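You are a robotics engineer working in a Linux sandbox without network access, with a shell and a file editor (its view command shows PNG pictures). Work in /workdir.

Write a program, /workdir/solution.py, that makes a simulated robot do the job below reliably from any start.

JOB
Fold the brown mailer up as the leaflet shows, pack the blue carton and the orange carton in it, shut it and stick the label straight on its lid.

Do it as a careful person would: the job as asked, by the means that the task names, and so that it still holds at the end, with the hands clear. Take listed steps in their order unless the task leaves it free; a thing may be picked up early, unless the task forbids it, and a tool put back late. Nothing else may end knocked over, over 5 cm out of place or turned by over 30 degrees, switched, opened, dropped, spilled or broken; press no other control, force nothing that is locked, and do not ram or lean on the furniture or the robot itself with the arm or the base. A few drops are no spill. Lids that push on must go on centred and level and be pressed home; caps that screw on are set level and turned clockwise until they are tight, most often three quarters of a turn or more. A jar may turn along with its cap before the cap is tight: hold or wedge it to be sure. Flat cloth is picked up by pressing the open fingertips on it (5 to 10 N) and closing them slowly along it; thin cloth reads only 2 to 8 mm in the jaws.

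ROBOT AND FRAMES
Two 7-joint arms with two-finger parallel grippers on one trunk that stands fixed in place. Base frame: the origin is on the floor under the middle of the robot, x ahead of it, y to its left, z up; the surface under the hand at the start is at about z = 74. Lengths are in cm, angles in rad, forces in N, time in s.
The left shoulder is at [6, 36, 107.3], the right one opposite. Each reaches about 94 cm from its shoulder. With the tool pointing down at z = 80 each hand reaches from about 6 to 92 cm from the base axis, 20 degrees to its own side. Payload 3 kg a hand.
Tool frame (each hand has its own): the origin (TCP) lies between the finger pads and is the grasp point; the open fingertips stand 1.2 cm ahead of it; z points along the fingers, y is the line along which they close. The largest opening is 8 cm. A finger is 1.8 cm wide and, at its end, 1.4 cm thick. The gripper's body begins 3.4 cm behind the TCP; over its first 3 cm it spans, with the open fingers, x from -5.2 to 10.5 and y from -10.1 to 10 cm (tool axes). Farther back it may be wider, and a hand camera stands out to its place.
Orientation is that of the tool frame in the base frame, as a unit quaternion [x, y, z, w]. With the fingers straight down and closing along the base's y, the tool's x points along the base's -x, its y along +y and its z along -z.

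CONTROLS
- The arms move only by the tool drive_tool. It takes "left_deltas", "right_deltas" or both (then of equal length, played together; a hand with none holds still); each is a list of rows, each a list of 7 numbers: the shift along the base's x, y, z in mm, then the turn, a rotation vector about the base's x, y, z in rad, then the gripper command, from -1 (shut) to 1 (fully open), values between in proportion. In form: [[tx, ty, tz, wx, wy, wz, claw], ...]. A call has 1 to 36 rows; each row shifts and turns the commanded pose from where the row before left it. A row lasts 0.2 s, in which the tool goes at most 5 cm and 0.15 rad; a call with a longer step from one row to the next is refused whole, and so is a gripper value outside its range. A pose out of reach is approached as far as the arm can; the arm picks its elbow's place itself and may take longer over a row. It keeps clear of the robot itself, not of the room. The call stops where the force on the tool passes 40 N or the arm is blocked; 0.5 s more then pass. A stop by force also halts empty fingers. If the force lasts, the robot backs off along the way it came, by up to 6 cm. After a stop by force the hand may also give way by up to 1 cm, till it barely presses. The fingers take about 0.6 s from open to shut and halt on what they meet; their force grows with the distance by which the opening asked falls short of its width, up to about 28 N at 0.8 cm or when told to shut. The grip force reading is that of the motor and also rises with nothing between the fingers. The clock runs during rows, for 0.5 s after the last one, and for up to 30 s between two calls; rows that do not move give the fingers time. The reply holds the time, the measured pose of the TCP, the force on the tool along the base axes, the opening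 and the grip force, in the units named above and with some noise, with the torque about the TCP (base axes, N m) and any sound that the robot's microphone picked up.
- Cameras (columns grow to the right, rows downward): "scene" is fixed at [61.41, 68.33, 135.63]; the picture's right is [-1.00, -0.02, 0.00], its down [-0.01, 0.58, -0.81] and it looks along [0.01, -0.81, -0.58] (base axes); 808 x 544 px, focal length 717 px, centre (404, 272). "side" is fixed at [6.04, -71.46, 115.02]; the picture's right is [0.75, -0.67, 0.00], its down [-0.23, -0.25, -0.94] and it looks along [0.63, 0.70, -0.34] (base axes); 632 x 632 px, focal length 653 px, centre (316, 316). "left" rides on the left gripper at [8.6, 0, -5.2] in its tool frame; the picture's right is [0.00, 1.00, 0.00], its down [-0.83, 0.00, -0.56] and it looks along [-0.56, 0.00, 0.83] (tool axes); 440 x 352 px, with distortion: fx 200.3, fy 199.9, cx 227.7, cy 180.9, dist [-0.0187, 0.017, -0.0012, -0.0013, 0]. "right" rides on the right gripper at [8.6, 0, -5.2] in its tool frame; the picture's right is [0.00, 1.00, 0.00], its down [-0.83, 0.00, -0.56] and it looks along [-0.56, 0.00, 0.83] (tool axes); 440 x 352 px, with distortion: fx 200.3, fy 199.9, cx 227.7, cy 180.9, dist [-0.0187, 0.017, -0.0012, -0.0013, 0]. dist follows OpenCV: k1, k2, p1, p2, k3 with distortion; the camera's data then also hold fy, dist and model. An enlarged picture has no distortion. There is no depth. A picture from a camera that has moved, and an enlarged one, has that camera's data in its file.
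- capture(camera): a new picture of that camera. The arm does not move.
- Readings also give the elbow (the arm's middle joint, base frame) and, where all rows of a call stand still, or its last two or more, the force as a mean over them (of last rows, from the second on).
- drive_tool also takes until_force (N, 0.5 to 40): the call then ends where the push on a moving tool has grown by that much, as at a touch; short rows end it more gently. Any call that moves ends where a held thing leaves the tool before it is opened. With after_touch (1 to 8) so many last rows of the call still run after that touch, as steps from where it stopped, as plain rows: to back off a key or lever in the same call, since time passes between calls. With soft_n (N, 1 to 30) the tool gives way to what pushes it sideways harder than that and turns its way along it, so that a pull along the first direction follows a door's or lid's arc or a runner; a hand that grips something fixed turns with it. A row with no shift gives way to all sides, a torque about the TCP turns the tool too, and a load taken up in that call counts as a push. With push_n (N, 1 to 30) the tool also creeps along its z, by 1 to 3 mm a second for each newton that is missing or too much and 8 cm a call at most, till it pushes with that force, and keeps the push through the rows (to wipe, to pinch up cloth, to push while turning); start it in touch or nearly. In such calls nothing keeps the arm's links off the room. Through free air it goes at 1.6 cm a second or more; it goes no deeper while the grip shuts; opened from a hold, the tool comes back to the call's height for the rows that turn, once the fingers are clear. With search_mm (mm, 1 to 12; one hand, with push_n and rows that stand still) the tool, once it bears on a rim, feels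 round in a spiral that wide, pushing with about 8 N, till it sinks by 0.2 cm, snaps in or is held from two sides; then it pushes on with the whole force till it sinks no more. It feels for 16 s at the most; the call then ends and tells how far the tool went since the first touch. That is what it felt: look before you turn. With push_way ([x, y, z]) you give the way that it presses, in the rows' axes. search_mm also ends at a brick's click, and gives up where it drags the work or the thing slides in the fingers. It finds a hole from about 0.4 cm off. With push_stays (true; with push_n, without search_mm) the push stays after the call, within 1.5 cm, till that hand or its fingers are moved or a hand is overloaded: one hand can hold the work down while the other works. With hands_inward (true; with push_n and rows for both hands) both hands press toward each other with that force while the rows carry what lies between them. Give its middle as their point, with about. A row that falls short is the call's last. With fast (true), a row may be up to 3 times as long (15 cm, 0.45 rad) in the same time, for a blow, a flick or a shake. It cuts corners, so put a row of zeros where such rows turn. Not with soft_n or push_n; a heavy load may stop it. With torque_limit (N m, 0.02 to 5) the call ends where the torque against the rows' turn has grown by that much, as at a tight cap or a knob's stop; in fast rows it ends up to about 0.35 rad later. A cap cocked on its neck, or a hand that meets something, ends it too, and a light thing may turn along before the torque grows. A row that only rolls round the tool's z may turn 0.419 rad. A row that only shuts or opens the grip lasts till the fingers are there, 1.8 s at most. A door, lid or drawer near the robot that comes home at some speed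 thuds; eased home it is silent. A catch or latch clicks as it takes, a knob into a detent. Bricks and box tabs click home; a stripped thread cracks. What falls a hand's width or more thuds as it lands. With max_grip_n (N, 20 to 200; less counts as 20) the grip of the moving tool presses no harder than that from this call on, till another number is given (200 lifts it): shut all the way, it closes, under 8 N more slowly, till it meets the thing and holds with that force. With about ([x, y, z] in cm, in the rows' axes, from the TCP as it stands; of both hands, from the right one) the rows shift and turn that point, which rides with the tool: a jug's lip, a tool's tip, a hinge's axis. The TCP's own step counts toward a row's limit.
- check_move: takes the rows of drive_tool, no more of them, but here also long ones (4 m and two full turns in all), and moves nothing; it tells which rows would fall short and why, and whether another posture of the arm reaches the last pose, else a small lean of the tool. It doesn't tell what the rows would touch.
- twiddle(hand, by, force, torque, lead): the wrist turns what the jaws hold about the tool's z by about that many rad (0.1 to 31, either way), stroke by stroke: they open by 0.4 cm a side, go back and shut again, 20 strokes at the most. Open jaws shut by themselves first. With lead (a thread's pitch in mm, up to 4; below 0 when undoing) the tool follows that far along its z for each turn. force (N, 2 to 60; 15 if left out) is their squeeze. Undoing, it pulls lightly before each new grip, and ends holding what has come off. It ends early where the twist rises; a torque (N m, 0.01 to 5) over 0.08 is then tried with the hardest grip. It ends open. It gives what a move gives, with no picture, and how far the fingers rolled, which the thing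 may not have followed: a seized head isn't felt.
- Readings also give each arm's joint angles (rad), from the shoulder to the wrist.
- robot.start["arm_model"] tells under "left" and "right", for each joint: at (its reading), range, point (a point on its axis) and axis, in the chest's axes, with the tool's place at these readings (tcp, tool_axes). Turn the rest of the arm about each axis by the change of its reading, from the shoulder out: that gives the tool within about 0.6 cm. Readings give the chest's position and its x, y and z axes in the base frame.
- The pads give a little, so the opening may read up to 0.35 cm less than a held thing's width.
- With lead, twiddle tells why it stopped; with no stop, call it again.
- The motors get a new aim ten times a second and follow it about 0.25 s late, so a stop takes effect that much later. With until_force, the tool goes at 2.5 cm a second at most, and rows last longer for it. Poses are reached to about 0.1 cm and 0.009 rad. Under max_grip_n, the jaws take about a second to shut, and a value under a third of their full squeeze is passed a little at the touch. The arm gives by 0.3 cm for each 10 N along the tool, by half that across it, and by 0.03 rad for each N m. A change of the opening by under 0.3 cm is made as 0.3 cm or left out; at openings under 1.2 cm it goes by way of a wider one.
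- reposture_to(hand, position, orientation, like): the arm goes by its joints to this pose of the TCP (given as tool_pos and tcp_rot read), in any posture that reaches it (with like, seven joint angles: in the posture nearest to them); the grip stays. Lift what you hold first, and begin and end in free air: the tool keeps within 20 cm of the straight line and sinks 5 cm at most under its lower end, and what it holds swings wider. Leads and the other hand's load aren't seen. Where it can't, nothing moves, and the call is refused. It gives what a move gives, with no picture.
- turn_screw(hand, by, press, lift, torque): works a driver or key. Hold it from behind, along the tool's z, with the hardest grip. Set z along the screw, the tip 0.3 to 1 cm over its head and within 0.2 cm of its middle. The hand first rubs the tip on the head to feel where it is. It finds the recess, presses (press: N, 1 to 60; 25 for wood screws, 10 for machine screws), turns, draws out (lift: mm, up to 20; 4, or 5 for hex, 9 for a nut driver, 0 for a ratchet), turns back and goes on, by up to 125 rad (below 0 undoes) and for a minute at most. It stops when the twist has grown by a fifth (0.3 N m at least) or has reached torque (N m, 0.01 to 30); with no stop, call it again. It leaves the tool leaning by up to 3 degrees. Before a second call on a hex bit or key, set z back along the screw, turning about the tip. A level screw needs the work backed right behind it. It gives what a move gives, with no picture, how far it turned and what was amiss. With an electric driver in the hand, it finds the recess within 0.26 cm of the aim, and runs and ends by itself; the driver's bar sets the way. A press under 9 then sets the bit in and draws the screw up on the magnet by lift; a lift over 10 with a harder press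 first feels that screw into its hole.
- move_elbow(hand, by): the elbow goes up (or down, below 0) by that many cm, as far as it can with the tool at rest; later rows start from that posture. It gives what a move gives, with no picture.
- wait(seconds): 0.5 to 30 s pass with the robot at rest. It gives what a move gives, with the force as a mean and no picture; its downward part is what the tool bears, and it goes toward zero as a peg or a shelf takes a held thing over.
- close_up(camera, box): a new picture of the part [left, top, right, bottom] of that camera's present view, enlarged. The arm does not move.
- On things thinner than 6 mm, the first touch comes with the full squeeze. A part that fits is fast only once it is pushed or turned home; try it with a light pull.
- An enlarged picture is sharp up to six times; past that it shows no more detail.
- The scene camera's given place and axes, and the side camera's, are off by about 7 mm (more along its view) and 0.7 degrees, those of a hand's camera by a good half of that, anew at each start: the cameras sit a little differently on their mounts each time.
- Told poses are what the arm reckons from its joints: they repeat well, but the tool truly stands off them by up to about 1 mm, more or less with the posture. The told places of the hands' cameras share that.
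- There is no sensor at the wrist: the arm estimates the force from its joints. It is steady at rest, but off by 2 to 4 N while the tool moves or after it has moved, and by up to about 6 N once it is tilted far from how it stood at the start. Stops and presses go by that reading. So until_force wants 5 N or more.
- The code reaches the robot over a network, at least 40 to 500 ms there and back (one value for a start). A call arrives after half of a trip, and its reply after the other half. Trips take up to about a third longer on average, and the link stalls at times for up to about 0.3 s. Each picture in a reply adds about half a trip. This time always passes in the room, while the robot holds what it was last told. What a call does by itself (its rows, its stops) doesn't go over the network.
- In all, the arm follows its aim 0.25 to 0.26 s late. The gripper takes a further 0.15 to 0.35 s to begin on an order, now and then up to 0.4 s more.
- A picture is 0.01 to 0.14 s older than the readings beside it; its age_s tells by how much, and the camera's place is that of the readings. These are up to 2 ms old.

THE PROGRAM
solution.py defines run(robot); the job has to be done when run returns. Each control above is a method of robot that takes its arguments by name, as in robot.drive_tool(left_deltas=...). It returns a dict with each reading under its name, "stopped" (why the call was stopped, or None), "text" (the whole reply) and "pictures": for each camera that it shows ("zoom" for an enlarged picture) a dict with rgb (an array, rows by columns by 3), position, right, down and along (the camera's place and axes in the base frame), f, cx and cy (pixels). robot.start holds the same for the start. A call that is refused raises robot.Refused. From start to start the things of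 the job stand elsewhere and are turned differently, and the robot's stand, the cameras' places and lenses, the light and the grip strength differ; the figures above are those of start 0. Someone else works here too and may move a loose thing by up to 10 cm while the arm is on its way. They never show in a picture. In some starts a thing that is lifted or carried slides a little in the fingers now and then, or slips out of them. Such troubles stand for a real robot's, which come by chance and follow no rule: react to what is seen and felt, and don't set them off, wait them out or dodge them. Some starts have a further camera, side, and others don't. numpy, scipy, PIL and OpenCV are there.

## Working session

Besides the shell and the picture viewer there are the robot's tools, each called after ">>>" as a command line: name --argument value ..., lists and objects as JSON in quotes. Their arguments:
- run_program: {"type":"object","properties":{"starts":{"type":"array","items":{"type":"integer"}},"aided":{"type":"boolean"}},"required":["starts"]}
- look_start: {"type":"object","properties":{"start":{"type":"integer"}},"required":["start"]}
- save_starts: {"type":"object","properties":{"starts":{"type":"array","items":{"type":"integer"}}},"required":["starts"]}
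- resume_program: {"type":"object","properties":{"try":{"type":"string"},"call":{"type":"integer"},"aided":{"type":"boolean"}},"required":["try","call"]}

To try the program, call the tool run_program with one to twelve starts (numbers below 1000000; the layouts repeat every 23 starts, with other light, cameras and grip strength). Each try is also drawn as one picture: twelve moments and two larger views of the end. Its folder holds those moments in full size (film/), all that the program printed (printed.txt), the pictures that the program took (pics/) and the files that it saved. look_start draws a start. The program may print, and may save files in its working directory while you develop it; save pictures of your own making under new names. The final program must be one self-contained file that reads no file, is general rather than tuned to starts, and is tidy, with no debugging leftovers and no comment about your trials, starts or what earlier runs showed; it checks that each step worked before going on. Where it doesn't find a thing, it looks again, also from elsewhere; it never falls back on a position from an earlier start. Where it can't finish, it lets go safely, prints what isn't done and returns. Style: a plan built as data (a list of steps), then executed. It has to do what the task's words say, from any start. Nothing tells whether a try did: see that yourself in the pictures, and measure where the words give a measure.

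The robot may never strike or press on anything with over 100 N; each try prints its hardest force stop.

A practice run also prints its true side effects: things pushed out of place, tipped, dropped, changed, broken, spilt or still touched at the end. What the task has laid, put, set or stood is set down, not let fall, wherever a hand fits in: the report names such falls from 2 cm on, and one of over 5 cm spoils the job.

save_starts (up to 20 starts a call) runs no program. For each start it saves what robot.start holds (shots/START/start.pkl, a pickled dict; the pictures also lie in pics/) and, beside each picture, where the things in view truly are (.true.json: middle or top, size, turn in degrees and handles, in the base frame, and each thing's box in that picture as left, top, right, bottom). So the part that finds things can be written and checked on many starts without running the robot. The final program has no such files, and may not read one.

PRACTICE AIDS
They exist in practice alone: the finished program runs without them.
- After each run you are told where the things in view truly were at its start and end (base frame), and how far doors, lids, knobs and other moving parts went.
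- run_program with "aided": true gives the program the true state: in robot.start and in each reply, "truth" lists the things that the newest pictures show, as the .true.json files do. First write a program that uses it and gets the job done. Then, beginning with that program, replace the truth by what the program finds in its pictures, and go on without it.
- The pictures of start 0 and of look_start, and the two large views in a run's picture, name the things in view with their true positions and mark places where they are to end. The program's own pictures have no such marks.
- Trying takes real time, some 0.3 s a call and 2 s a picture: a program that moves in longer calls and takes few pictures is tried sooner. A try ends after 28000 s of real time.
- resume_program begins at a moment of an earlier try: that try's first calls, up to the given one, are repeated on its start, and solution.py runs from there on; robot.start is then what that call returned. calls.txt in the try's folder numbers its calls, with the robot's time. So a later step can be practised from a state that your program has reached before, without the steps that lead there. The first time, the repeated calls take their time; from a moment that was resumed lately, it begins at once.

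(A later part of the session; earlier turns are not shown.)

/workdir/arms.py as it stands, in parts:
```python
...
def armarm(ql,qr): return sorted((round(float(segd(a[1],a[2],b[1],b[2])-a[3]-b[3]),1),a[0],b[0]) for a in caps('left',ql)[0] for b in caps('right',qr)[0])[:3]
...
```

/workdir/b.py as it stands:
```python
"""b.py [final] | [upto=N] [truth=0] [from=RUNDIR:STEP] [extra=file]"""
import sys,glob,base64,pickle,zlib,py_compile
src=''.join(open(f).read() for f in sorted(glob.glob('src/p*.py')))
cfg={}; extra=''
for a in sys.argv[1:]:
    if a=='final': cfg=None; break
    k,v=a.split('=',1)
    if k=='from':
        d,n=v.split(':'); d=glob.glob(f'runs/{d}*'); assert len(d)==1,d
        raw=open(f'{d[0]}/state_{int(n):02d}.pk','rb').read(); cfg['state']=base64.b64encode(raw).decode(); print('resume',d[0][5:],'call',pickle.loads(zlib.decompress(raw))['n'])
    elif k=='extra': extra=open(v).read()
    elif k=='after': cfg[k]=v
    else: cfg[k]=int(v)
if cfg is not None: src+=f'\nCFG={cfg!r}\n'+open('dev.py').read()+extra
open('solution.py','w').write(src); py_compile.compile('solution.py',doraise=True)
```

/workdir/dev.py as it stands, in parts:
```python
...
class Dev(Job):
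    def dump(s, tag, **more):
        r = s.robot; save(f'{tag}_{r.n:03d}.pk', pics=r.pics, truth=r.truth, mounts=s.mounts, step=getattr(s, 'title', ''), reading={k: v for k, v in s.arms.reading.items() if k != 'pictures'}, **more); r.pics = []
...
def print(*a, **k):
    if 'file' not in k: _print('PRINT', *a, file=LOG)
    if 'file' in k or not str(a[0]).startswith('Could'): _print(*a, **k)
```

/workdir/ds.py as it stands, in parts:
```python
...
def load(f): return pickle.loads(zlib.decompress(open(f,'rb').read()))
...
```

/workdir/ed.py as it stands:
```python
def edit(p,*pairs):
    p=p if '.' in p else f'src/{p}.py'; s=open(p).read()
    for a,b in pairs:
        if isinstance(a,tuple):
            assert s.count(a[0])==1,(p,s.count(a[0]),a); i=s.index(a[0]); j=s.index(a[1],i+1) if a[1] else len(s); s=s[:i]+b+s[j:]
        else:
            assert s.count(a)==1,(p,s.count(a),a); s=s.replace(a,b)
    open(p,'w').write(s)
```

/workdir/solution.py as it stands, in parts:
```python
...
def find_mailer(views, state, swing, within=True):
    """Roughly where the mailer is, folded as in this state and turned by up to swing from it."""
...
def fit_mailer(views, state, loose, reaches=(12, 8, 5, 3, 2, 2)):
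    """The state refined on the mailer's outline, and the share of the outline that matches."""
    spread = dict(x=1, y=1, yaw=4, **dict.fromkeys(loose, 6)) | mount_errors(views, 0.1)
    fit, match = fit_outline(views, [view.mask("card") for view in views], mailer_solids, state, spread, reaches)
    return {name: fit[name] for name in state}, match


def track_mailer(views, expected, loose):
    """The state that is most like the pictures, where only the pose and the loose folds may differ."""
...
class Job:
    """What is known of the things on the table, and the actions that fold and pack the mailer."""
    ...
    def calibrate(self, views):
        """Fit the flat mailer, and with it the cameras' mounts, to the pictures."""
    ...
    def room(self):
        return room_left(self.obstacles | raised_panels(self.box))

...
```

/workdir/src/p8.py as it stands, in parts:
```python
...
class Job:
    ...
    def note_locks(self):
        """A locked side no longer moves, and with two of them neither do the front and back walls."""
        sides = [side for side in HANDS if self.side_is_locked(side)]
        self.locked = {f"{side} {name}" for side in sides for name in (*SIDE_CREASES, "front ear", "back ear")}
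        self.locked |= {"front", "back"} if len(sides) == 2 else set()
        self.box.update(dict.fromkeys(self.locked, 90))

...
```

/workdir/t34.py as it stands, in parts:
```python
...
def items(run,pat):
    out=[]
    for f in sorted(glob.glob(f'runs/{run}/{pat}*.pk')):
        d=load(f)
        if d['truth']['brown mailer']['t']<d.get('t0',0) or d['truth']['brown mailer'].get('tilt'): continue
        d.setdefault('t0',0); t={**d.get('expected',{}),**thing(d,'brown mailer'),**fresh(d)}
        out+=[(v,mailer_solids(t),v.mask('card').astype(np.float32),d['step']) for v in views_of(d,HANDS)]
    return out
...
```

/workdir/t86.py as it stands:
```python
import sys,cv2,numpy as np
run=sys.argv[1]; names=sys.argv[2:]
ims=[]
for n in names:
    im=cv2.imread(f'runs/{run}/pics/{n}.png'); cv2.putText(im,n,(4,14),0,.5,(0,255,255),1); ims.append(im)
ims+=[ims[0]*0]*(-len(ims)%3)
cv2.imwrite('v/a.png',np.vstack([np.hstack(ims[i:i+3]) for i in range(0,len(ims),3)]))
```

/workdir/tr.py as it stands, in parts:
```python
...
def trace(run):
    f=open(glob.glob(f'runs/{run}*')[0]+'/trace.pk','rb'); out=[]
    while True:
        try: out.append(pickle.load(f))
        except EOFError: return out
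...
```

```bash
cd /workdir; cat > e1.py <<'E'
from ed import edit
edit('p3',('''class View:
    """A picture, freed of distortion and colour cast, and the camera that took it."""

    def __init__(self, camera, picture, mount=np.zeros(6)):
''','''def colour_cast(picture):
    """A camera's gain on each colour, from the greys in a wide view of the room."""
    rgb, cast = picture["rgb"].astype(np.float32) / 255, np.ones(3, np.float32)
    for limit in (0.3, 0.2, 0.1):
        _, saturation, value = cv2.split(cv2.cvtColor(rgb / cast, cv2.COLOR_RGB2HSV))
        greys = rgb[(saturation < limit) & (value > 0.25) & (value < 0.95)]
        if len(greys) > 500:
            cast = np.median(greys / greys.mean(1, keepdims=True), 0)
    return cast


class View:
    """A picture, freed of distortion and colour cast, and the camera that took it."""

    def __init__(self, camera, picture, cast, mount):
'''),('''        rgb = picture["rgb"].astype(np.float32) / 255
        if "dist"''','''        rgb = picture["rgb"].astype(np.float32) / 255 / cast
        if "dist"'''),('''        _, saturation, value = cv2.split(cv2.cvtColor(rgb, cv2.COLOR_RGB2HSV))
        greys = rgb[(saturation < 0.2) & (value > 0.25) & (value < 0.95)]
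        if len(greys) > 500:
            rgb = rgb / np.median(greys / greys.mean(1, keepdims=True), 0)
''',''))
edit('p8',('''self.mounts, self.views, self.overviews = {}, [], 0''','''self.casts, self.mounts, self.views, self.overviews = {}, {}, [], 0'''),
('''        return View(camera, self.arms.reading["pictures"][camera], self.mounts.get(camera, np.zeros(6)))
''','''        picture = self.arms.reading["pictures"][camera]
        if camera not in self.casts:
            self.casts[camera], self.mounts[camera] = colour_cast(picture), np.zeros(6)
        return View(camera, picture, self.casts[camera], self.mounts[camera])
'''))
E
python3 e1.py; python3 b.py final; cp solution.py sol_105.py
cat > rp.py <<'E'
"""offline replay helpers for final-build runs"""
import sys,glob,json,os,cv2,numpy as np,importlib
S=importlib.import_module(os.environ.get('M','sol_105'))
def pic(f):
    d=json.load(open(f[:-4]+'.json')); d['rgb']=cv2.imread(f)[...,::-1].copy(); return d
cam=lambda f: os.path.basename(f)[4:-4]
class Run:
    def __init__(s,run):
        s.run=run; s.fs=[f for f in sorted(glob.glob(f'runs/{run}/pics/*.png')) if not os.path.basename(f).startswith('000')]
        job=s.job=S.Job.__new__(S.Job); job.mounts={}; job.casts={}
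        for f in s.fs[:3]: job.casts[cam(f)]=S.colour_cast(pic(f)); job.mounts[cam(f)]=np.zeros(6)
        views=s.views=[s.V(os.path.basename(f)[:-4]) for f in s.fs[:9]]
        job.box=S.find_mailer(views[:7],dict(z=74.,yaw=0),180); job.calibrate(views)
    def V(s,n): return S.View(n[4:],pic(f'runs/{s.run}/pics/{n}.png'),s.job.casts[n[4:]],s.job.mounts[n[4:]])
E
cat > t92.py <<'E'
from rp import *
r=Run('104_start418')
vs=[r.V('104_left'),r.V('105_right')]
st={'front':85,"left front ear": -15, "right front ear": -15,'x':45.8,'y':-7.9,'yaw':-92,'z':74.}
box,m=S.track_mailer(vs,st,['front','left front ear','right front ear'])
print(r.job.casts,m)
for n in ['104_left','108_left','118_left']:
    b,m=S.fit_mailer([r.V(n)],box,())
    print(n,[round(float(b[k]-box[k]),2) for k in ('x','y','yaw')],m)
r=Run('104_start412')
st=dict(x=57.4,y=-7.1,yaw=-88,z=74.,front=88,back=85,lid=0,**{f'{s} {e} ear':86 for s in S.HANDS for e in ('front','back')},**{f'left {n}':90 for n in S.SIDE_CREASES})
st.update({'left wing':0,'right wing':5})
for a,b in (('211_left','212_right'),('236_left','238_right'),('255_left','256_right'),('274_left','275_right')):
    if a>'22': st.update({f'right {n}':90 for n in S.SIDE_CREASES})
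    loose=[n for n in S.PANELS if n in st and not (n.startswith('left') and 'wing' not in n)]
    st,m=S.track_mailer([r.V(a),r.V(b)],st,loose)
    print(a,round(m,2),{k:round(float(st[k]),1) for k in ['x','y','yaw']+loose})
    if a<'22':
        import pickle; pickle.dump(dict(box=dict(st),mounts=r.job.mounts,casts=r.job.casts),open('s412.pk','wb'))
E
python3 t92.py; python3 t86.py 104_start412 211_left 212_right 236_left 238_right 255_left 256_right
```

```text
{'scene': array([0.962963 , 1.0121211, 1.023913 ], dtype=float32), 'left': array([0.8894472, 1.012987 , 1.0977445], dtype=float32), 'right': array([0.97058827, 1.0091743 , 1.018868  ], dtype=float32)} 0.9078014184397163
104_left [-0.03, -0.07, 0.1] 0.9241706161137441
108_left [-0.01, 0.02, -0.1] 0.7030567685589519
118_left [-0.05, 0.02, -0.09] 0.6826086956521739
211_left 0.76 {'x': 57.4, 'y': -7.6, 'yaw': -85.2, 'front': 88.8, 'back': 88.9, 'lid': 0.2, 'left wing': 1.1, 'right front ear': 85.8, 'right back ear': 84.7, 'right wing': 9.2}
236_left 0.6 {'x': 57.4, 'y': -7.4, 'yaw': -84.7, 'front': 89.5, 'back': 88.5, 'lid': -8.0, 'left wing': 1.9, 'right front ear': 89.8, 'right back ear': 93.0, 'right outer': 49.5, 'right top': 43.1, 'right inner': 30.9, 'right wing': -0.6}
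255_left 0.63 {'x': 57.4, 'y': -7.1, 'yaw': -85.0, 'front': 87.0, 'back': 89.4, 'lid': -10.8, 'left wing': 1.5, 'right front ear': 96.5, 'right back ear': 92.6, 'right outer': 49.0, 'right top': 34.9, 'right inner': 35.2, 'right wing': -1.4}
274_left 0.67 {'x': 57.6, 'y': -7.0, 'yaw': -85.4, 'front': 89.1, 'back': 89.1, 'lid': -10.6, 'left wing': 2.2, 'right front ear': 96.3, 'right back ear': 91.9, 'right outer': 49.2, 'right top': 34.3, 'right inner': 34.5, 'right wing': -1.5}
```

View /workdir/v/a.png

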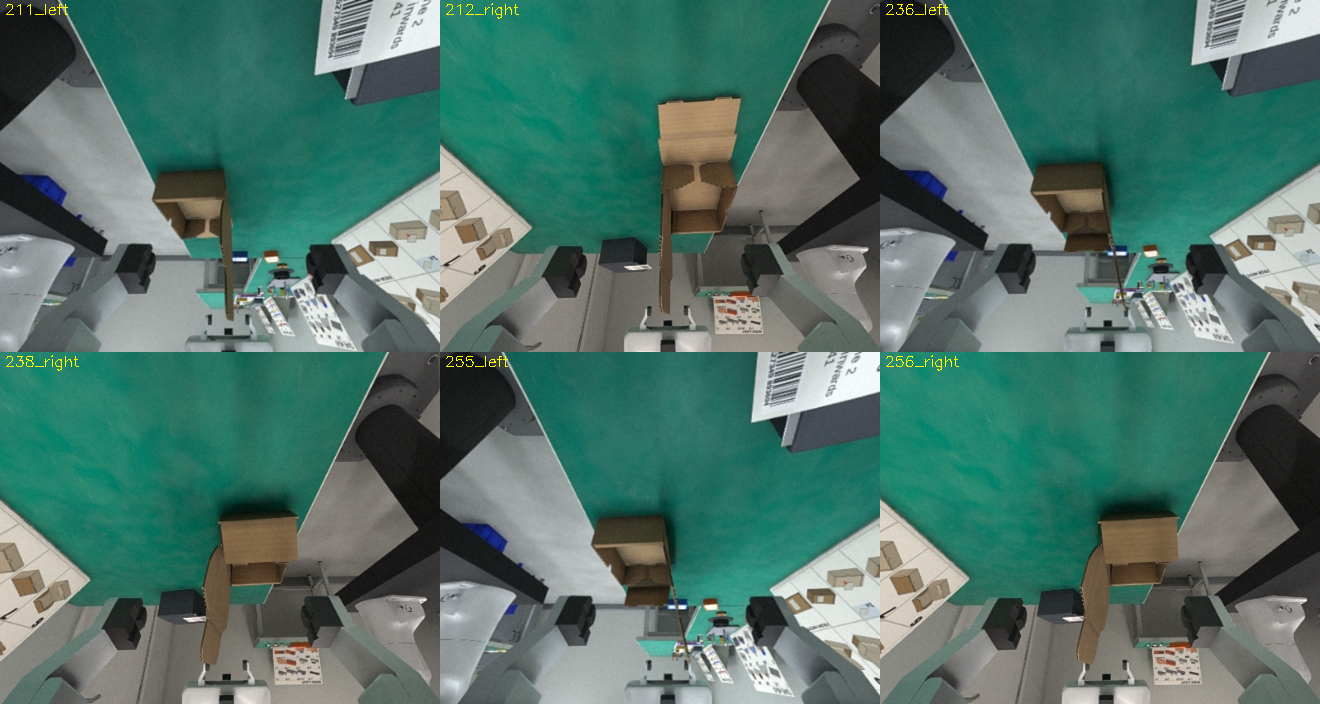

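```bash
cd /workdir; cat > mk.py <<'E'
"""make a dev state for a final-build run from its pictures"""
from rp import *
import pickle,zlib
def survey(r):
    job=r.job; full=S.Job.__new__(S.Job)
    class R: start={f'{h}_{k}':v for h in S.HANDS for k,v in (('tool_pos',[0,0,0]),('tcp_rot',[0,1,0,0]),('grip_width',8))}
    full.__init__(R); full.casts=job.casts; full.mounts={c:np.zeros(6) for c in job.casts}
    names=iter([os.path.basename(f)[:-4] for f in r.fs[:9]])
    def capture(c):
        n=next(names); return S.View(n[4:],pic(f'runs/{r.run}/pics/{n}.png'),full.casts[n[4:]],np.zeros(6))
    full.capture=capture; full.go_home=lambda:None; full.arms.move=lambda *a,**k:None
    full.survey(); del full.capture, full.go_home
    return full
def write(full,step,n,name):
    os.makedirs(f'runs/{name}',exist_ok=True)
    open(f'runs/{name}/state_{step:02d}.pk','wb').write(zlib.compress(pickle.dumps(dict(step=step,n=n,truth={},job={k:v for k,v in full.__dict__.items() if k not in ('robot','arms','views','swivels')}))))
if __name__=='__main__':
    r=Run('104_start412'); full=survey(r); print(full.places)
    full.box=pickle.load(open('s412.pk','rb'))['box']; full.creased={'front','back'}; full.parked={'blue','orange'}
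    full.clicks_before={'left':-1}; full.note_locks(); print(full.locked)
    write(full,11,176,'x412')
E
python3 mk.py; python3 b.py from=x412:11 upto=12
```

```text
{'edge': {'x': np.float64(55.95), 'y': -8, 'z': 74.0, 'yaw': -90}, 'bench': {'x': 57, 'y': -8, 'z': 74.0, 'yaw': -90}, 'packing': {'x': 57, 'y': -8, 'z': 74.0, 'yaw': -90}, 'closing': {'x': 57, 'y': -5, 'z': 74.0, 'yaw': -90}}
{'left inner', 'left top', 'left outer', 'left front ear', 'left back ear'}
resume x412 call 176
```

>>> resume_program --try "104_start412" --call 176 --aided true

```text
start 412: the program ran to its end; ended at 552 s after 36 calls; force stops 1, the hardest at 40 N; side effects: none; picture: runs/105_start412/film.png
truly, at the start (base frame, cm): brown mailer middle [63.8, -27.7, 74.1], turned -18.0 degrees; blue carton middle [66.2, -44.7, 75.1], turned 90.0 degrees; brown mailer inside top [63.9, -27.3, 74.3], turned -18.0 degrees; orange carton middle [78.2, -45.1, 75.1], turned -164.0 degrees; label middle [71.6, 23.8, 81.5], turned -76.0 degrees; brown mailer left lid wing middle [59.6, -9.4, 74.1], turned to 0.0 degrees (shut 90.0, open 0.0); brown mailer left front ear middle [51.0, -31.8, 74.1], turned to -0.0 degrees (shut 90.0, open 0.0); brown mailer left back ear middle [55.9, -16.8, 74.1], turned to 0.0 degrees (shut 90.0, open 0.0); brown mailer front wall middle [61.3, -35.3, 74.1], turned to 0.0 degrees (shut 90.0, open 0.0); brown mailer tuck flap middle [71.1, -5.4, 74.1], turned to -0.0 degrees (shut 90.0, open 0.0); brown mailer lid middle [68.7, -12.5, 74.1], turned to -0.0 degrees (shut 90.0, open 0.0); brown mailer left wall top middle [50.0, -23.2, 74.1], turned to -0.0 degrees (shut 90.0, open 0.0); brown mailer left outer wall middle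 [52.9, -24.1, 74.1], turned to -0.0 degrees (shut 90.0, open 0.0); brown mailer left inner wall middle [47.2, -22.2, 74.1], turned to -0.0 degrees (shut 90.0, open 0.0); label feeder middle [76.1, 24.8, 77.7], turned -76.0 degrees; brown mailer back wall middle [66.3, -20.0, 74.1], turned to -0.0 degrees (shut 90.0, open 0.0)
truly, at the end (base frame, cm): brown mailer middle [57.4, -7.8, 74.1], turned -85.0 degrees; blue carton middle [66.2, -44.7, 75.1], turned 90.0 degrees; brown mailer inside top [57.8, -7.8, 74.3], turned -85.0 degrees; orange carton middle [78.2, -45.1, 75.1], turned -164.0 degrees; label middle [71.6, 23.8, 81.5], turned -76.0 degrees; brown mailer right lid wing middle [64.4, -16.9, 84.7], turned to -1.7 degrees (shut 90.0, open 0.0); brown mailer left lid wing middle [62.7, 2.3, 84.8], turned to 1.2 degrees (shut 90.0, open 0.0); brown mailer right wall top middle [58.1, -16.3, 79.4], turned to 90.7 degrees (shut 90.0, open 0.0); label feeder middle [76.1, 24.8, 77.7], turned -76.0 degrees; brown mailer right outer wall middle [58.1, -16.6, 76.8], turned to 89.5 degrees (shut 90.0, open 0.0); brown mailer right back ear middle [61.1, -16.0, 76.7], turned to 89.5 degrees (shut 90.0, open 0.0); brown mailer left wall top middle [56.7, 0.7, 79.5], turned to 89.9 degrees (shut 90.0, open 0.0); brown mailer right inner wall middle [58.0, -15.9, 76.8], turned to 88.5 degrees (shut 90.0, open 0.0); brown mailer right front ear middle [55.0, -16.5, 76.7], turned to 89.5 degrees (shut 90.0, open 0.0); brown mailer left back ear middle [59.7, 0.9, 76.7], turned to 89.5 degrees (shut 90.0, open 0.0); brown mailer tuck flap middle [64.6, -7.2, 92.1], turned to -0.0 degrees (shut 90.0, open 0.0)
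truly, parts that move: brown mailer left lid wing turns from 90 (shut) to 0 (open) degrees: 0 at the start, 0 to 7.3 on the way, 1.2 at the end; brown mailer left front ear turns from 90 (shut) to 0 (open) degrees: -0 at the start, -31.5 to 147.8 on the way, 89.5 at the end; brown mailer left back ear turns from 90 (shut) to 0 (open) degrees: 0 at the start, -40.6 to 148.8 on the way, 89.5 at the end; brown mailer front wall turns from 90 (shut) to 0 (open) degrees: 0 at the start, 0 to 147.9 on the way, 89 at the end; brown mailer tuck flap turns from 90 (shut) to 0 (open) degrees: -0 at the start, -0 to -0 on the way, -0 at the end; brown mailer lid turns from 90 (shut) to 0 (open) degrees: -0 at the start, -20.2 to 9.5 on the way, -7.3 at the end; brown mailer left wall top turns from 90 (shut) to 0 (open) degrees: -0 at the start, -0.5 to 98.7 on the way, 89.9 at the end; brown mailer left outer wall turns from 90 (shut) to 0 (open) degrees: -0 at the start, -0.3 to 90.5 on the way, 89.5 at the end
END
```

```bash
cd /workdir; cat runs/105_start412/log.txt | cut -c1-220; cat tr.py; cat > pr.py <<'E'
def run(robot):
    s=robot.start
    open('text.txt','w').write(s['text'])
    for c in ('scene','side','left','right'):
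        try: robot.capture(camera=c)
        except robot.Refused: pass
E
cp pr.py solution.py
```

```text
178 464s go_home:1156<look:1262 L[2,0,0]w8.0 R[-1,-1,0]w8.0 Lbe=89 Lo=89 Lt=90 Lw=1 Rfe=92 Rbe=90 Ro=1 Rt=1 Ri=1 Rw=7 M=(57.3,-7.8,0.1,-85) B=(66.2,-44.7,1.1,90) O=(78.2,-45.1,1.1,-164) Lb=(71.6,23.8,7.5,-76)
LOOK 464s err [ 0.12  0.23 -0.21] Lbe=89 Lo=89 Lt=90 Rfe=92 Rbe=90(-6) Rw=7
== 11 fold and lock the right side (call 181)
182 472s take_wall:1197<fold_side:1540 L[1,-1,-2]w6.0 fw=88 bw=88 l=1 Lfe=89 Li=89
184 474s take_wall:1199<fold_side:1540 L[3,0,-1]w2.0 
185 476s take_wall:1200<fold_side:1540 L[2,0,-2]w0.3 M=(57.4,-7.8,0.2,-85)
186 478s nudge_lid:1562<fold_side:1544 R[2,-1,1]w0.0 M=(57.4,-7.7,0.2,-85)
187 483s nudge_lid:1563<fold_side:1544 R[-2,-1,2]w0.0 bw=84 l=-20 Rw=-11 M=(57.7,-7.6,0.2,-84,t1)
188 485s nudge_lid:1564<fold_side:1544 R[2,1,-1]w0.0 bw=88 Rw=-2 M=(57.4,-7.8,0.2,-85)
189 489s hook_flap:1578<fold_side:1549 R[0,-1,1]w4.5 
190 491s hook_flap:1579<fold_side:1549 L[6,-1,0]w0.3 R[1,-1,0]w4.5 Ro=0 M=(57.4,-7.4,2.3,-85,t14)
191 493s hook_flap:1580<fold_side:1549 R[1,0,0]w4.5 Ro=1
192 495s hook_flap:1582<fold_side:1549 L[1,1,4]w0.3 R[0,-2,-1]w3.5 Ro=49 Rt=7 Ri=6 M=(57.5,-7.7,0.2,-85,t1)
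193 501s hook_flap:1584<fold_side:1549 R[1,0,3]w2.3 Ro=90 Rt=88 Ri=10 M=(57.5,-7.7,0.1,-85)
194 504s hook_flap:1585<fold_side:1549 R[0,0,0]w2.3 l=-8 Rt=47 Ri=1 M=(57.4,-7.8,0.2,-85)
195 508s fold_side:1552 R[1,-2,1]w4.6 Ro=83 Rt=64 Ri=4
196 513s fold_side:1554 R[1,0,1]w2.8 Rfe=91 Ro=90 Rt=99 Ri=45 M=(57.4,-7.7,0.2,-85) STOP stopped in row 14 (right hand): the held thing left the tool; the commanded pose is now the measured one
197 514s fold_side:1554 R[0,-1,3]w2.8 Ri=47 M=(57.4,-7.7,0.1,-85)
198 516s press_side:1605<lock_side:1590 R[0,2,6]w2.3 Rfe=90 Ri=59 M=(57.4,-7.8,0.1,-85)
199 520s press_side:1607<lock_side:1590 R[1,-1,4]w0.9 Lo=90 Rt=81 Ri=99 M=(57.4,-7.7,0.2,-85) HEARD click, click
200 521s press_side:1610<lock_side:1590 R[-1,-3,6]w0.9 Lbe=90
201 525s press_side:1611<lock_side:1590 R[-4,-4,28]w0.9 Rt=90 Ri=90
202 526s press_side:1612<lock_side:1590 R[2,-2,14]w0.9 
203 528s press_side:1610<lock_side:1590 R[1,0,0]w1.4 fw=89 Rfe=89 Ri=89
204 531s press_side:1611<lock_side:1590 R[-8,-3,29]w1.4 fw=88 Rfe=90 Rt=91
205 532s press_side:1612<lock_side:1590 R[-1,-2,14]w1.4 
206 535s lock_side:1598<fold_side:1557 R[1,-2,-1]w7.0 Rfe=89 Ri=88
207 537s lock_side:1599<fold_side:1557 R[0,-1,-2]w7.0 fw=89 M=(57.4,-7.8,0.2,-85)
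208 539s leave_wall:1206<lock_side:1601 L[2,0,0]w2.0 Lfe=90 Rfe=90 M=(57.4,-7.8,0.1,-85)
209 541s leave_wall:1207<lock_side:1601 L[3,-1,1]w2.0 l=-7
210 545s go_home:1156<look:1262 L[3,-1,-2]w8.0 R[0,-1,-1]w8.0 
LOOK 545s err [-0.05  0.14 -0.21] fw=89 l=-7 Lfe=90 Li=89 Rfe=90 Ro=90 Rt=91 Ri=88 Rw=-2
END 545.2
PRINT END
import pickle,glob,sys,numpy as np
np.set_printoptions(precision=2,suppress=True,linewidth=200)
def trace(run):
    f=open(glob.glob(f'runs/{run}*')[0]+'/trace.pk','rb'); out=[]
    while True:
        try: out.append(pickle.load(f))
        except EOFError: return out
if __name__=='__main__':
    import arms as AR
    for e in trace(sys.argv[1]):
        r=e['r']
        if 'left_joint angles' in r and int(sys.argv[2])<=e['n']<=int(sys.argv[3]):
            print(e['n'],e['where'][0],*[f"{h[0].upper()}{np.round(r[h+'_tool_pos']).astype(int)}{np.array(r[h+'_joint angles']).round(1)}" for h in('left','right')],AR.armarm(r['left_joint angles'],r['right_joint angles'])[0])
```

>>> resume_program --try "104_start412" --call 191

```text
start 412: the program ran to its end; ended at 512 s after 4 calls; force stops 0; side effects: pk mailer front is still touched; pk mailer right side is still touched; pk mailer right inner is still touched; picture: runs/106_start412/film.png
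truly, at the start (base frame, cm): brown mailer middle [63.8, -27.7, 74.1], turned -18.0 degrees; blue carton middle [66.2, -44.7, 75.1], turned 90.0 degrees; brown mailer inside top [63.9, -27.3, 74.3], turned -18.0 degrees; orange carton middle [78.2, -45.1, 75.1], turned -164.0 degrees; label middle [71.6, 23.8, 81.5], turned -76.0 degrees; brown mailer left lid wing middle [59.6, -9.4, 74.1], turned to 0.0 degrees (shut 90.0, open 0.0); brown mailer left front ear middle [51.0, -31.8, 74.1], turned to -0.0 degrees (shut 90.0, open 0.0); brown mailer left back ear middle [55.9, -16.8, 74.1], turned to 0.0 degrees (shut 90.0, open 0.0); brown mailer front wall middle [61.3, -35.3, 74.1], turned to 0.0 degrees (shut 90.0, open 0.0); brown mailer tuck flap middle [71.1, -5.4, 74.1], turned to -0.0 degrees (shut 90.0, open 0.0); brown mailer lid middle [68.7, -12.5, 74.1], turned to -0.0 degrees (shut 90.0, open 0.0); brown mailer left wall top middle [50.0, -23.2, 74.1], turned to -0.0 degrees (shut 90.0, open 0.0); brown mailer left outer wall middle [52.9, -24.1, 74.1], turned to -0.0 degrees (shut 90.0, open 0.0); brown mailer left inner wall middle [47.2, -22.2, 74.1], turned to -0.0 degrees (shut 90.0, open 0.0); label feeder middle [76.1, 24.8, 77.7], turned -76.0 degrees; brown mailer back wall middle [66.3, -20.0, 74.1], turned to -0.0 degrees (shut 90.0, open 0.0)
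truly, at the end (base frame, cm): brown mailer middle [57.4, -7.7, 74.2], turned -85.0 degrees; blue carton middle [66.2, -44.7, 75.1], turned 90.0 degrees; brown mailer inside top [57.8, -7.7, 74.3], turned -85.0 degrees; orange carton middle [78.2, -45.1, 75.1], turned -164.0 degrees; label middle [71.6, 23.8, 81.5], turned -76.0 degrees; brown mailer right wall top middle [58.1, -16.1, 79.4], turned to 99.0 degrees (shut 90.0, open 0.0); brown mailer right inner wall middle [57.9, -13.6, 78.0], turned to 22.6 degrees (shut 90.0, open 0.0); brown mailer right outer wall middle [58.1, -16.5, 76.8], turned to 90.5 degrees (shut 90.0, open 0.0); brown mailer right front ear middle [55.0, -16.4, 76.7], turned to 91.9 degrees (shut 90.0, open 0.0); brown mailer left inner wall middle [56.6, 0.4, 76.9], turned to 89.3 degrees (shut 90.0, open 0.0); brown mailer left wall top middle [56.6, 0.8, 79.5], turned to 90.0 degrees (shut 90.0, open 0.0); brown mailer left outer wall middle [56.6, 1.1, 76.8], turned to 89.4 degrees (shut 90.0, open 0.0); brown mailer front wall middle [51.9, -8.2, 76.8], turned to 88.2 degrees (shut 90.0, open 0.0); brown mailer left back ear middle [59.7, 1.1, 76.7], turned to 89.4 degrees (shut 90.0, open 0.0); brown mailer right lid wing middle [64.7, -16.7, 84.7], turned to -1.7 degrees (shut 90.0, open 0.0); brown mailer back wall middle [62.8, -7.2, 76.8], turned to 88.1 degrees (shut 90.0, open 0.0)
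truly, parts that move: brown mailer left lid wing turns from 90 (shut) to 0 (open) degrees: 0 at the start, 0 to 1.3 on the way, 1.3 at the end; brown mailer left front ear turns from 90 (shut) to 0 (open) degrees: -0 at the start, -0 to 89.4 on the way, 89.4 at the end; brown mailer left back ear turns from 90 (shut) to 0 (open) degrees: 0 at the start, 0 to 89.4 on the way, 89.4 at the end; brown mailer front wall turns from 90 (shut) to 0 (open) degrees: 0 at the start, 0 to 88.6 on the way, 88.2 at the end; brown mailer tuck flap turns from 90 (shut) to 0 (open) degrees: -0 at the start, -0 to -0 on the way, -0 at the end; brown mailer lid turns from 90 (shut) to 0 (open) degrees: -0 at the start, -20.7 to 1 on the way, -8 at the end; brown mailer left wall top turns from 90 (shut) to 0 (open) degrees: -0 at the start, -0 to 90 on the way, 90 at the end; brown mailer left outer wall turns from 90 (shut) to 0 (open) degrees: -0 at the start, -0 to 89.4 on the way, 89.4 at the end
```

```bash
cd /workdir; cat runs/106_start412/text.txt; ls runs/106_start412/pics; python3 tr.py 105 186 200; grep -h "out of reach" runs/*/log.txt | cut -c1-260 | tail -20
```

```text
t: 509.9
left_tool_pos: [51.28, -2.0, 78.12]
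left_tcp_rot: [0.662, 0.719, -0.129, 0.165]
left_ft_force: [2.0, 3.4, -1.7]
left_moment: [-0.33, 0.35, -0.14]
left_grip_width: 0.29
left_grasp_force: 24.5
left_joint angles: [0.326, 0.63, 0.401, 2.171, 0.7, 0.096, -1.555]
left_elbow: [28.41, 24.99, 128.39]
right_tool_pos: [57.61, -14.93, 78.7]
right_tcp_rot: [-0.041, 0.998, 0.052, 0.002]
right_ft_force: [0.7, -4.6, 5.0]
right_moment: [-0.01, 0.04, 0.15]
right_grip_width: 3.72
right_grasp_force: 4.3
right_joint angles: [1.211, 0.756, -0.808, 2.112, 1.072, 0.705, -0.435]
right_elbow: [20.71, -13.9, 126.41]
right hand out of reach, approached as far as the arm can: row 12 (row 12: the arm would meet the other arm; short by 0.3 cm and 0.017 rad)
right joints allow a turn about the tool's z of: [0.175, -0.175]
chest position: [-0.0, -0.01, 107.3]
chest axes: [[1.0, 0.0, 0.0001], [0.0, 1.0, 0.0], [-0.0001, 0.0, 1.0]]
stops so far: 1, the hardest at 40 N233_scene.json
233_scene.png
234_side.json
234_side.png
235_left.json
235_left.png
236_right.json
236_right.png
186 nudge_lid:1562 L[51 -2 78][ 0.3  0.6  0.4  2.2  0.6  0.1 -1.5] R[ 56 -18  86][ 0.3  0.3 -0.   2.3  0.8  0.6 -2.1] (11.1, 'bulge', 'bulge')
187 nudge_lid:1563 L[52 -2 78][ 0.3  0.6  0.4  2.2  0.6  0.1 -1.5] R[ 67 -16  87][ 0.3  0.5 -0.   1.9  0.7  0.8 -1.9] (16.4, 'bulge', 'bulge')
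188 nudge_lid:1564 L[51 -2 78][ 0.3  0.6  0.4  2.2  0.6  0.1 -1.5] R[ 61 -27  89][ 0.2  0.3 -0.1  2.2  0.7  0.8 -2.1] (21.9, 'bulge', 'bulge')
189 hook_flap:1578 L[51 -2 78][ 0.3  0.6  0.4  2.2  0.6  0.1 -1.5] R[ 58 -27  83][ 0.3  0.4 -0.2  2.2  0.9  0.8 -0.7] (19.9, 'bulge', 'bulge')
190 hook_flap:1579 L[51 -1 79][-0.2  0.9  0.9  2.2  0.7 -0.1 -1.9] R[ 58 -27  81][ 0.3  0.5 -0.2  2.2  1.   0.7 -0.8] (22.0, 'bulge', 'bulge')
191 hook_flap:1580 L[51 -1 79][-0.2  0.9  0.9  2.2  0.7 -0.1 -1.9] R[ 58 -23  81][ 0.3  0.5 -0.2  2.2  1.   0.7 -0.7] (18.3, 'bulge', 'bulge')
192 hook_flap:1582 L[51 -2 78][ 0.3  0.6  0.4  2.2  0.7  0.1 -1.6] R[ 58 -21  83][ 0.4  0.4 -0.2  2.2  0.9  0.7 -0.6] (12.5, 'bulge', 'bulge')
193 hook_flap:1584 L[51 -2 78][ 0.3  0.6  0.4  2.2  0.7  0.1 -1.6] R[ 57 -12  81][ 0.5  0.5 -0.1  2.2  0.8  0.5 -0.4] (2.7, 'bulge', 'bulge')
194 hook_flap:1585 L[51 -2 78][ 0.3  0.6  0.4  2.2  0.7  0.1 -1.6] R[ 58 -17  89][ 0.5  0.3 -0.2  2.2  0.7  0.6 -0.3] (9.4, 'bulge', 'bulge')
195 fold_side:1552 L[51 -2 78][ 0.3  0.6  0.4  2.2  0.7  0.1 -1.6] R[ 58 -16  83][ 0.6  0.4 -0.2  2.2  0.7  0.5 -0.3] (4.4, 'bulge', 'bulge')
196 fold_side:1554 L[51 -2 78][ 0.3  0.6  0.4  2.2  0.7  0.1 -1.6] R[ 58 -15  78][ 0.4  0.5 -0.   2.2  0.1  0.4  0.2] (0.5, 'bulge', 'bulge')
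197 fold_side:1554 L[51 -2 78][ 0.3  0.6  0.4  2.2  0.7  0.1 -1.6] R[ 58 -15  78][ 0.4  0.5 -0.   2.2  0.1  0.4  0.2] (0.5, 'bulge', 'bulge')
198 press_side:1605 L[51 -2 78][ 0.3  0.6  0.4  2.2  0.7  0.1 -1.6] R[ 58 -16  77][ 0.5  0.6 -0.1  2.2  0.   0.4  0.3] (0.3, 'bulge', 'bulge')
199 press_side:1607 L[51 -2 78][ 0.3  0.6  0.4  2.2  0.7  0.1 -1.6] R[ 58 -16  77][ 0.4  0.6 -0.   2.2  0.1  0.4  0.2] (1.1, 'bulge', 'bulge')
200 press_side:1610 L[51 -2 78][ 0.3  0.6  0.4  2.2  0.7  0.1 -1.6] R[ 58 -16  77][ 0.4  0.6 -0.   2.2  0.1  0.4  0.2] (1.1, 'bulge', 'bulge')
130 278s go_home:1128<look:1231 L[0,2,0]w0.0 R[0,1,2]w8.0  left hand out of reach, approached as far as the arm can: row 1 (row 1: joint 5, 6 at its end (1 is at the shoulder); short by 0.7 cm and 0.017 rad)
132 281s let_go:1153<go_home:1130 L[0,1,1]w0.0  left hand out of reach, approached as far as the arm can: row 1 (row 1: joint 5, 6 at its end (1 is at the shoulder); short by 0.5 cm and 0.0 rad)
128 304s fold_ears:1482 L[1,0,-2]w0.0 R[-5,2,15]w8.0 fw=91 Lfe=105 Ro=2 M=(55.5,-7.1,0.4,-88,t2) left hand out of reach, approached as far as the arm can: row 13 (row 13: joint 5, 6 at its end (1 is at the shoulder); short by 0.3 cm and 0.0 rad)
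PRINT Could not fold the left ears in this time: a pose is out of reach.
131 309s let_go:1153 L[0,1,-1]w0.0 R[-5,1,16]w8.0 Lfe=58 Ro=0 Ri=1 M=(55.5,-7.1,0.2,-88) left hand out of reach, approached as far as the arm can: row 3 (row 3: joint 5, 6 at its end (1 is at the shoulder); short by 1.7 cm and 0.017 rad)
134 313s go_home:1128<look:1231 L[1,2,-1]w0.0 R[-2,0,-2]w8.0  left hand out of reach, approached as far as the arm can: row 1 (row 1: joint 5, 6 at its end (1 is at the shoulder); short by 3.2 cm and 0.0 rad)
136 316s let_go:1153<go_home:1130 L[0,1,0]w0.0  left hand out of reach, approached as far as the arm can: row 1 (row 1: joint 5, 6 at its end (1 is at the shoulder); short by 0.7 cm and 0.0 rad)
156 360s fold_ears:1482 L[0,-2,-2]w0.0 R[-7,2,16]w8.0 fw=82 Lfe=88 left hand out of reach, approached as far as the arm can: row 12 (row 12: joint 5, 6 at its end (1 is at the shoulder); short by 0.7 cm and 0.0 rad)
PRINT Could not fold the left ears in this time: a pose is out of reach.
159 364s let_go:1153 L[0,0,-2]w0.0 R[-7,1,16]w8.0 Lfe=82 left hand out of reach, approached as far as the arm can: row 2 (row 2: joint 5, 6 at its end (1 is at the shoulder); short by 1.2 cm and 0.0 rad)
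162 369s go_home:1128<look:1231 L[-1,-1,-2]w0.0 R[-2,1,-2]w8.0 Lfe=77 M=(55.7,-7.3,0.2,-88) left hand out of reach, approached as far as the arm can: row 1 (row 1: joint 5, 6 at its end (1 is at the shoulder); short by 4.1 cm and 0.0 rad)
164 371s let_go:1153<go_home:1130 L[-2,-1,-2]w0.0 Lfe=58 left hand out of reach, approached as far as the arm can: row 1 (row 1: joint 5, 6 at its end (1 is at the shoulder); short by 0.7 cm and 0.0 rad)
184 415s fold_ears:1482 L[-2,2,-2]w0.0 R[-7,1,16]w8.0 Lfe=92 left hand out of reach, approached as far as the arm can: row 12 (row 12: joint 5, 6 at its end (1 is at the shoulder); short by 0.3 cm and 0.0 rad)
PRINT Could not fold the left ears in this time: a pose is out of reach.
187 419s let_go:1153 L[1,0,-1]w0.0 R[-8,0,16]w8.0 Lfe=58 left hand out of reach, approached as far as the arm can: row 3 (row 3: joint 5, 6 at its end (1 is at the shoulder); short by 1.7 cm and 0.017 rad)
190 424s go_home:1128<look:1231 L[0,-1,-1]w0.0 R[-2,1,-2]w8.0  left hand out of reach, approached as far as the arm can: row 1 (row 1: joint 5, 6 at its end (1 is at the shoulder); short by 3.2 cm and 0.0 rad)
192 426s let_go:1153<go_home:1130 L[-1,-2,-1]w0.0  left hand out of reach, approached as far as the arm can: row 2 (row 2: joint 5, 6 at its end (1 is at the shoulder); short by 1.1 cm and 0.017 rad)
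16 19s  R[-1,0,0]w8.0  right hand out of reach, approached as far as the arm can: row 9 (row 9: the arm is stretched; short by 2.6 cm and 0.035 rad)
16 21s  R[-1,0,1]w8.0  right hand out of reach, approached as far as the arm can: row 8 (row 8: the arm is stretched; short by 0.7 cm and 0.017 rad)
16 18s  R[-2,0,2]w8.0  right hand out of reach, approached as far as the arm can: row 13 (row 13: the arm is stretched; short by 4.2 cm and 0.052 rad)
```

```bash
cd /workdir; cat arms.py; cat kin.py | head -70; cat > t93.py <<'E'
import glob,numpy as np,arms as AR,collections,re
from tr import trace
res=collections.defaultdict(list)
for d in sorted(glob.glob('runs/08[0-9]*')+glob.glob('runs/09*')+glob.glob('runs/10*')):
    if not glob.glob(d+'/trace.pk'): continue
    for e in trace(d[5:]):
        r=e['r']
        if 'left_joint angles' not in r or not e['where']: continue
        c=AR.armarm(r['left_joint angles'],r['right_joint angles'])[0]
        if c[0]<4:
            mv=''.join(h[0] for h in ('left','right') if h+'_deltas' in e['kw'])
            res[e['where'][0].split(':')[0],mv,c[1],c[2]].append(c[0])
for k,v in sorted(res.items()): print(k,len(v),np.percentile(v,[0,10,50]).round(1))
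E
python3 t93.py
```

```text
import numpy as np
from kin import Kin
KN={h:Kin(h) for h in('left','right')}
def caps(h,q):
    """capsules: name, a, b, radius"""
    tp,R,P,X=KN[h].fk(np.array(q,float)); S,E,W,J=P[1],P[3],P[5],P[6]; z=R[:,2]; k=1 if h=='right' else -1; f=X[4]*np.sign(X[4]@(W-E))
    return [('upper',S,E,6.5),('fore',W-38.4*f,W,5.5),('bulge',W+7.5*k*X[5],W-15*f+6.5*k*X[5],5.5),('wrist',W,J,5.),('flange',J-12*z,tp-11*z,4.6)],(S,E,W,J,X)
def segd(a,b,c,d,n=25):
    t=np.linspace(0,1,n)[:,None]; U=a+(b-a)*t; V=c+(d-c)*t; return np.linalg.norm(U[:,None]-V[None],axis=2).min()
def armarm(ql,qr): return sorted((round(float(segd(a[1],a[2],b[1],b[2])-a[3]-b[3]),1),a[0],b[0]) for a in caps('left',ql)[0] for b in caps('right',qr)[0])[:3]
def solve(h,p,R,q0=None):
    k=1 if h=='right' else -1; az=np.arctan2(p[1]+36*k,p[0]-6)
    if q0 is None:
        up=-R.apply([0,0,1]); from scipy.spatial.transform import Rotation as Ro
        ax=np.cross(up,[0,0,1]); n=np.linalg.norm(ax); x=-(Ro.from_rotvec(ax/max(n,1e-9)*np.arctan2(n,up[2]))*R).apply([1,0,0]); yaw=(np.arctan2(x[1],x[0])-k*1.3+np.pi)%(2*np.pi)+k*1.3-np.pi
        q0=[k*az,.2,0,1.95,0,1.,k*(az-yaw)]
    return KN[h].ik(p,R,q0)
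def report(B,L=None,R=None,prev=None):
    Q={}; out=''
    for h,q in(('left',L),('right',R)):
        if q is None: continue
        Q[h],e=solve(h,B.P(q[0]),B.R*q[1],prev and prev.get(h)); m=KN[h].margin(Q[h]); low=min((min(c[1][2],c[2][2])-c[3]-74,c[0]) for c in caps(h,Q[h])[0])
        out+=f"{h[0]}{Q[h].round(1)} e={e:.1f} m={m.min():.2f}@{m.argmin()+1} low={low[0]:.0f} "
    if len(Q)==2: out+=str(armarm(Q['left'],Q['right'])[0])
    return out,Q
if __name__=='__main__':
    np.set_printoptions(precision=2,suppress=True,linewidth=200)
    ql=[0.447,0.349,0.145,2.203,-0.087,0.597,0.653]; qr=[0.101,1.485,1.126,0.813,-0.86,1.484,-2.358]
    for h,q in(('left',ql),('right',qr)):
        tp,R,P,X=KN[h].fk(np.array(q)); print(tp,'\n',np.c_[P,X])
    print(armarm(ql,qr))
    print(caps('right',[0.311,0.986,-0.096,1.295,0.122,0.845,0.611])[0][1])
import numpy as np, pickle
from scipy.spatial.transform import Rotation as Ro
_S=pickle.load(open('/workdir/shots/0/start.pkl','rb'))
MODEL=_S['arm_model']; CH=np.array([0,0.02,107.29])
def rot(a,t):
    K=np.array([[0,-a[2],a[1]],[a[2],0,-a[0]],[-a[1],a[0],0]]); return np.eye(3)+np.sin(t)*K+(1-np.cos(t))*K@K
class Kin:
    def __init__(s,h):
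        m=MODEL[h]; s.at=np.array(m['at']); s.rng=np.array(m['range']); s.pt=np.array(m['point'])+CH
        s.ax=np.array(m['axis']); s.ax/=np.linalg.norm(s.ax,axis=1)[:,None]; s.tcp=np.array(m['tcp'])+CH; s.R0=np.array(m['tool_axes']).T
    def fk(s,q):
        R=np.eye(3); t=np.zeros(3); P=[];X=[]
        for i in range(7):
            P.append(R@s.pt[i]+t); X.append(R@s.ax[i]); r=rot(s.ax[i],q[i]-s.at[i])
            t=t+R@(s.pt[i]-r@s.pt[i]); R=R@r
        return R@s.tcp+t,R@s.R0,np.array(P),np.array(X)
    def ik(s,p,R,q,n=60,center=0.0):
        R=R.as_matrix(); q=np.array(q,float); mid=s.rng.mean(1); half=(s.rng[:,1]-s.rng[:,0])/2
        for i in range(n):
            tp,tR,P,X=s.fk(q); e=np.r_[(p-tp)/30,Ro.from_matrix(R@tR.T).as_rotvec()]
            if np.linalg.norm(e)<1e-4 and center==0: break
            J=np.vstack([np.cross(X,tp-P).T/30,X.T]); Jp=J.T@np.linalg.inv(J@J.T+1e-4*np.eye(6))
            d=Jp@e; g=-((q-mid)/half)**5*center; d=d+g-Jp@(J@g)
            d*=min(1,.4/max(1e-9,np.abs(d).max())); q=np.clip(q+d,s.rng[:,0],s.rng[:,1])
        tp,tR,P,X=s.fk(q)
        return q,np.linalg.norm(p-tp)+30*Ro.from_matrix(R@tR.T).magnitude()
    def margin(s,q): return np.minimum(q-s.rng[:,0],s.rng[:,1]-q)
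('fold_ears', 'l', 'bulge', 'bulge') 16 [0.7 1.  1.7]
('fold_ears', 'l', 'fore', 'bulge') 8 [1.7 1.7 2.8]
('fold_ears', 'r', 'bulge', 'bulge') 42 [0.4 0.5 1. ]
('fold_ears', 'r', 'bulge', 'fore') 4 [0.6 0.6 1.2]
('fold_side', 'l', 'bulge', 'bulge') 91 [-0.6  0.6  1.2]
('fold_side', 'r', 'bulge', 'bulge') 62 [0.3 0.5 1. ]
('fold_side', 'r', 'flange', 'bulge') 1 [2.8 2.8 2.8]
('hook_flap', 'l', 'bulge', 'bulge') 44 [0.  0.5 0.7]
('hook_flap', 'lr', 'bulge', 'bulge') 1 [1.8 1.8 1.8]
('hook_flap', 'r', 'bulge', 'bulge') 25 [0.5 0.6 1.8]
('leave_wall', 'l', 'bulge', 'bulge') 76 [1.1 1.3 2.7]
('leave_wall', 'l', 'flange', 'bulge') 3 [2.6 2.7 3. ]
('leave_wall', 'l', 'wrist', 'bulge') 2 [0.3 0.3 0.4]
('leave_wall', 'r', 'bulge', 'bulge') 84 [0.3 0.9 1.6]
('let_go', 'l', 'bulge', 'bulge') 17 [-0.6  0.4  0.9]
('let_go', 'l', 'wrist', 'bulge') 5 [0.2 0.3 0.4]
('let_go', 'r', 'bulge', 'bulge') 11 [0.4 0.4 3.1]
('let_go', 'r', 'wrist', 'bulge') 3 [0.1 0.2 0.4]
('lock_side', 'l', 'bulge', 'bulge') 84 [0.3 1.  1.6]
('lock_side', 'r', 'bulge', 'bulge') 79 [0.7 1.  1.6]
('lock_side', 'r', 'flange', 'bulge') 1 [2. 2. 2.]
('press_side', 'l', 'bulge', 'bulge') 297 [0.1 0.7 1.6]
('press_side', 'r', 'bulge', 'bulge') 306 [0.  0.6 1.4]
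('press_side', 'r', 'flange', 'bulge') 8 [1.7 1.8 2. ]
('slide', 'lr', 'bulge', 'flange') 1 [3.7 3.7 3.7]
('slide', 'r', 'bulge', 'bulge') 2 [3.5 3.5 3.6]
('slide', 'r', 'wrist', 'flange') 1 [3.4 3.4 3.4]
('sweep_back_ear', 'l', 'bulge', 'bulge') 8 [0.5 0.5 0.8]
('sweep_back_ear', 'r', 'bulge', 'bulge') 26 [0.3 0.4 0.6]
```

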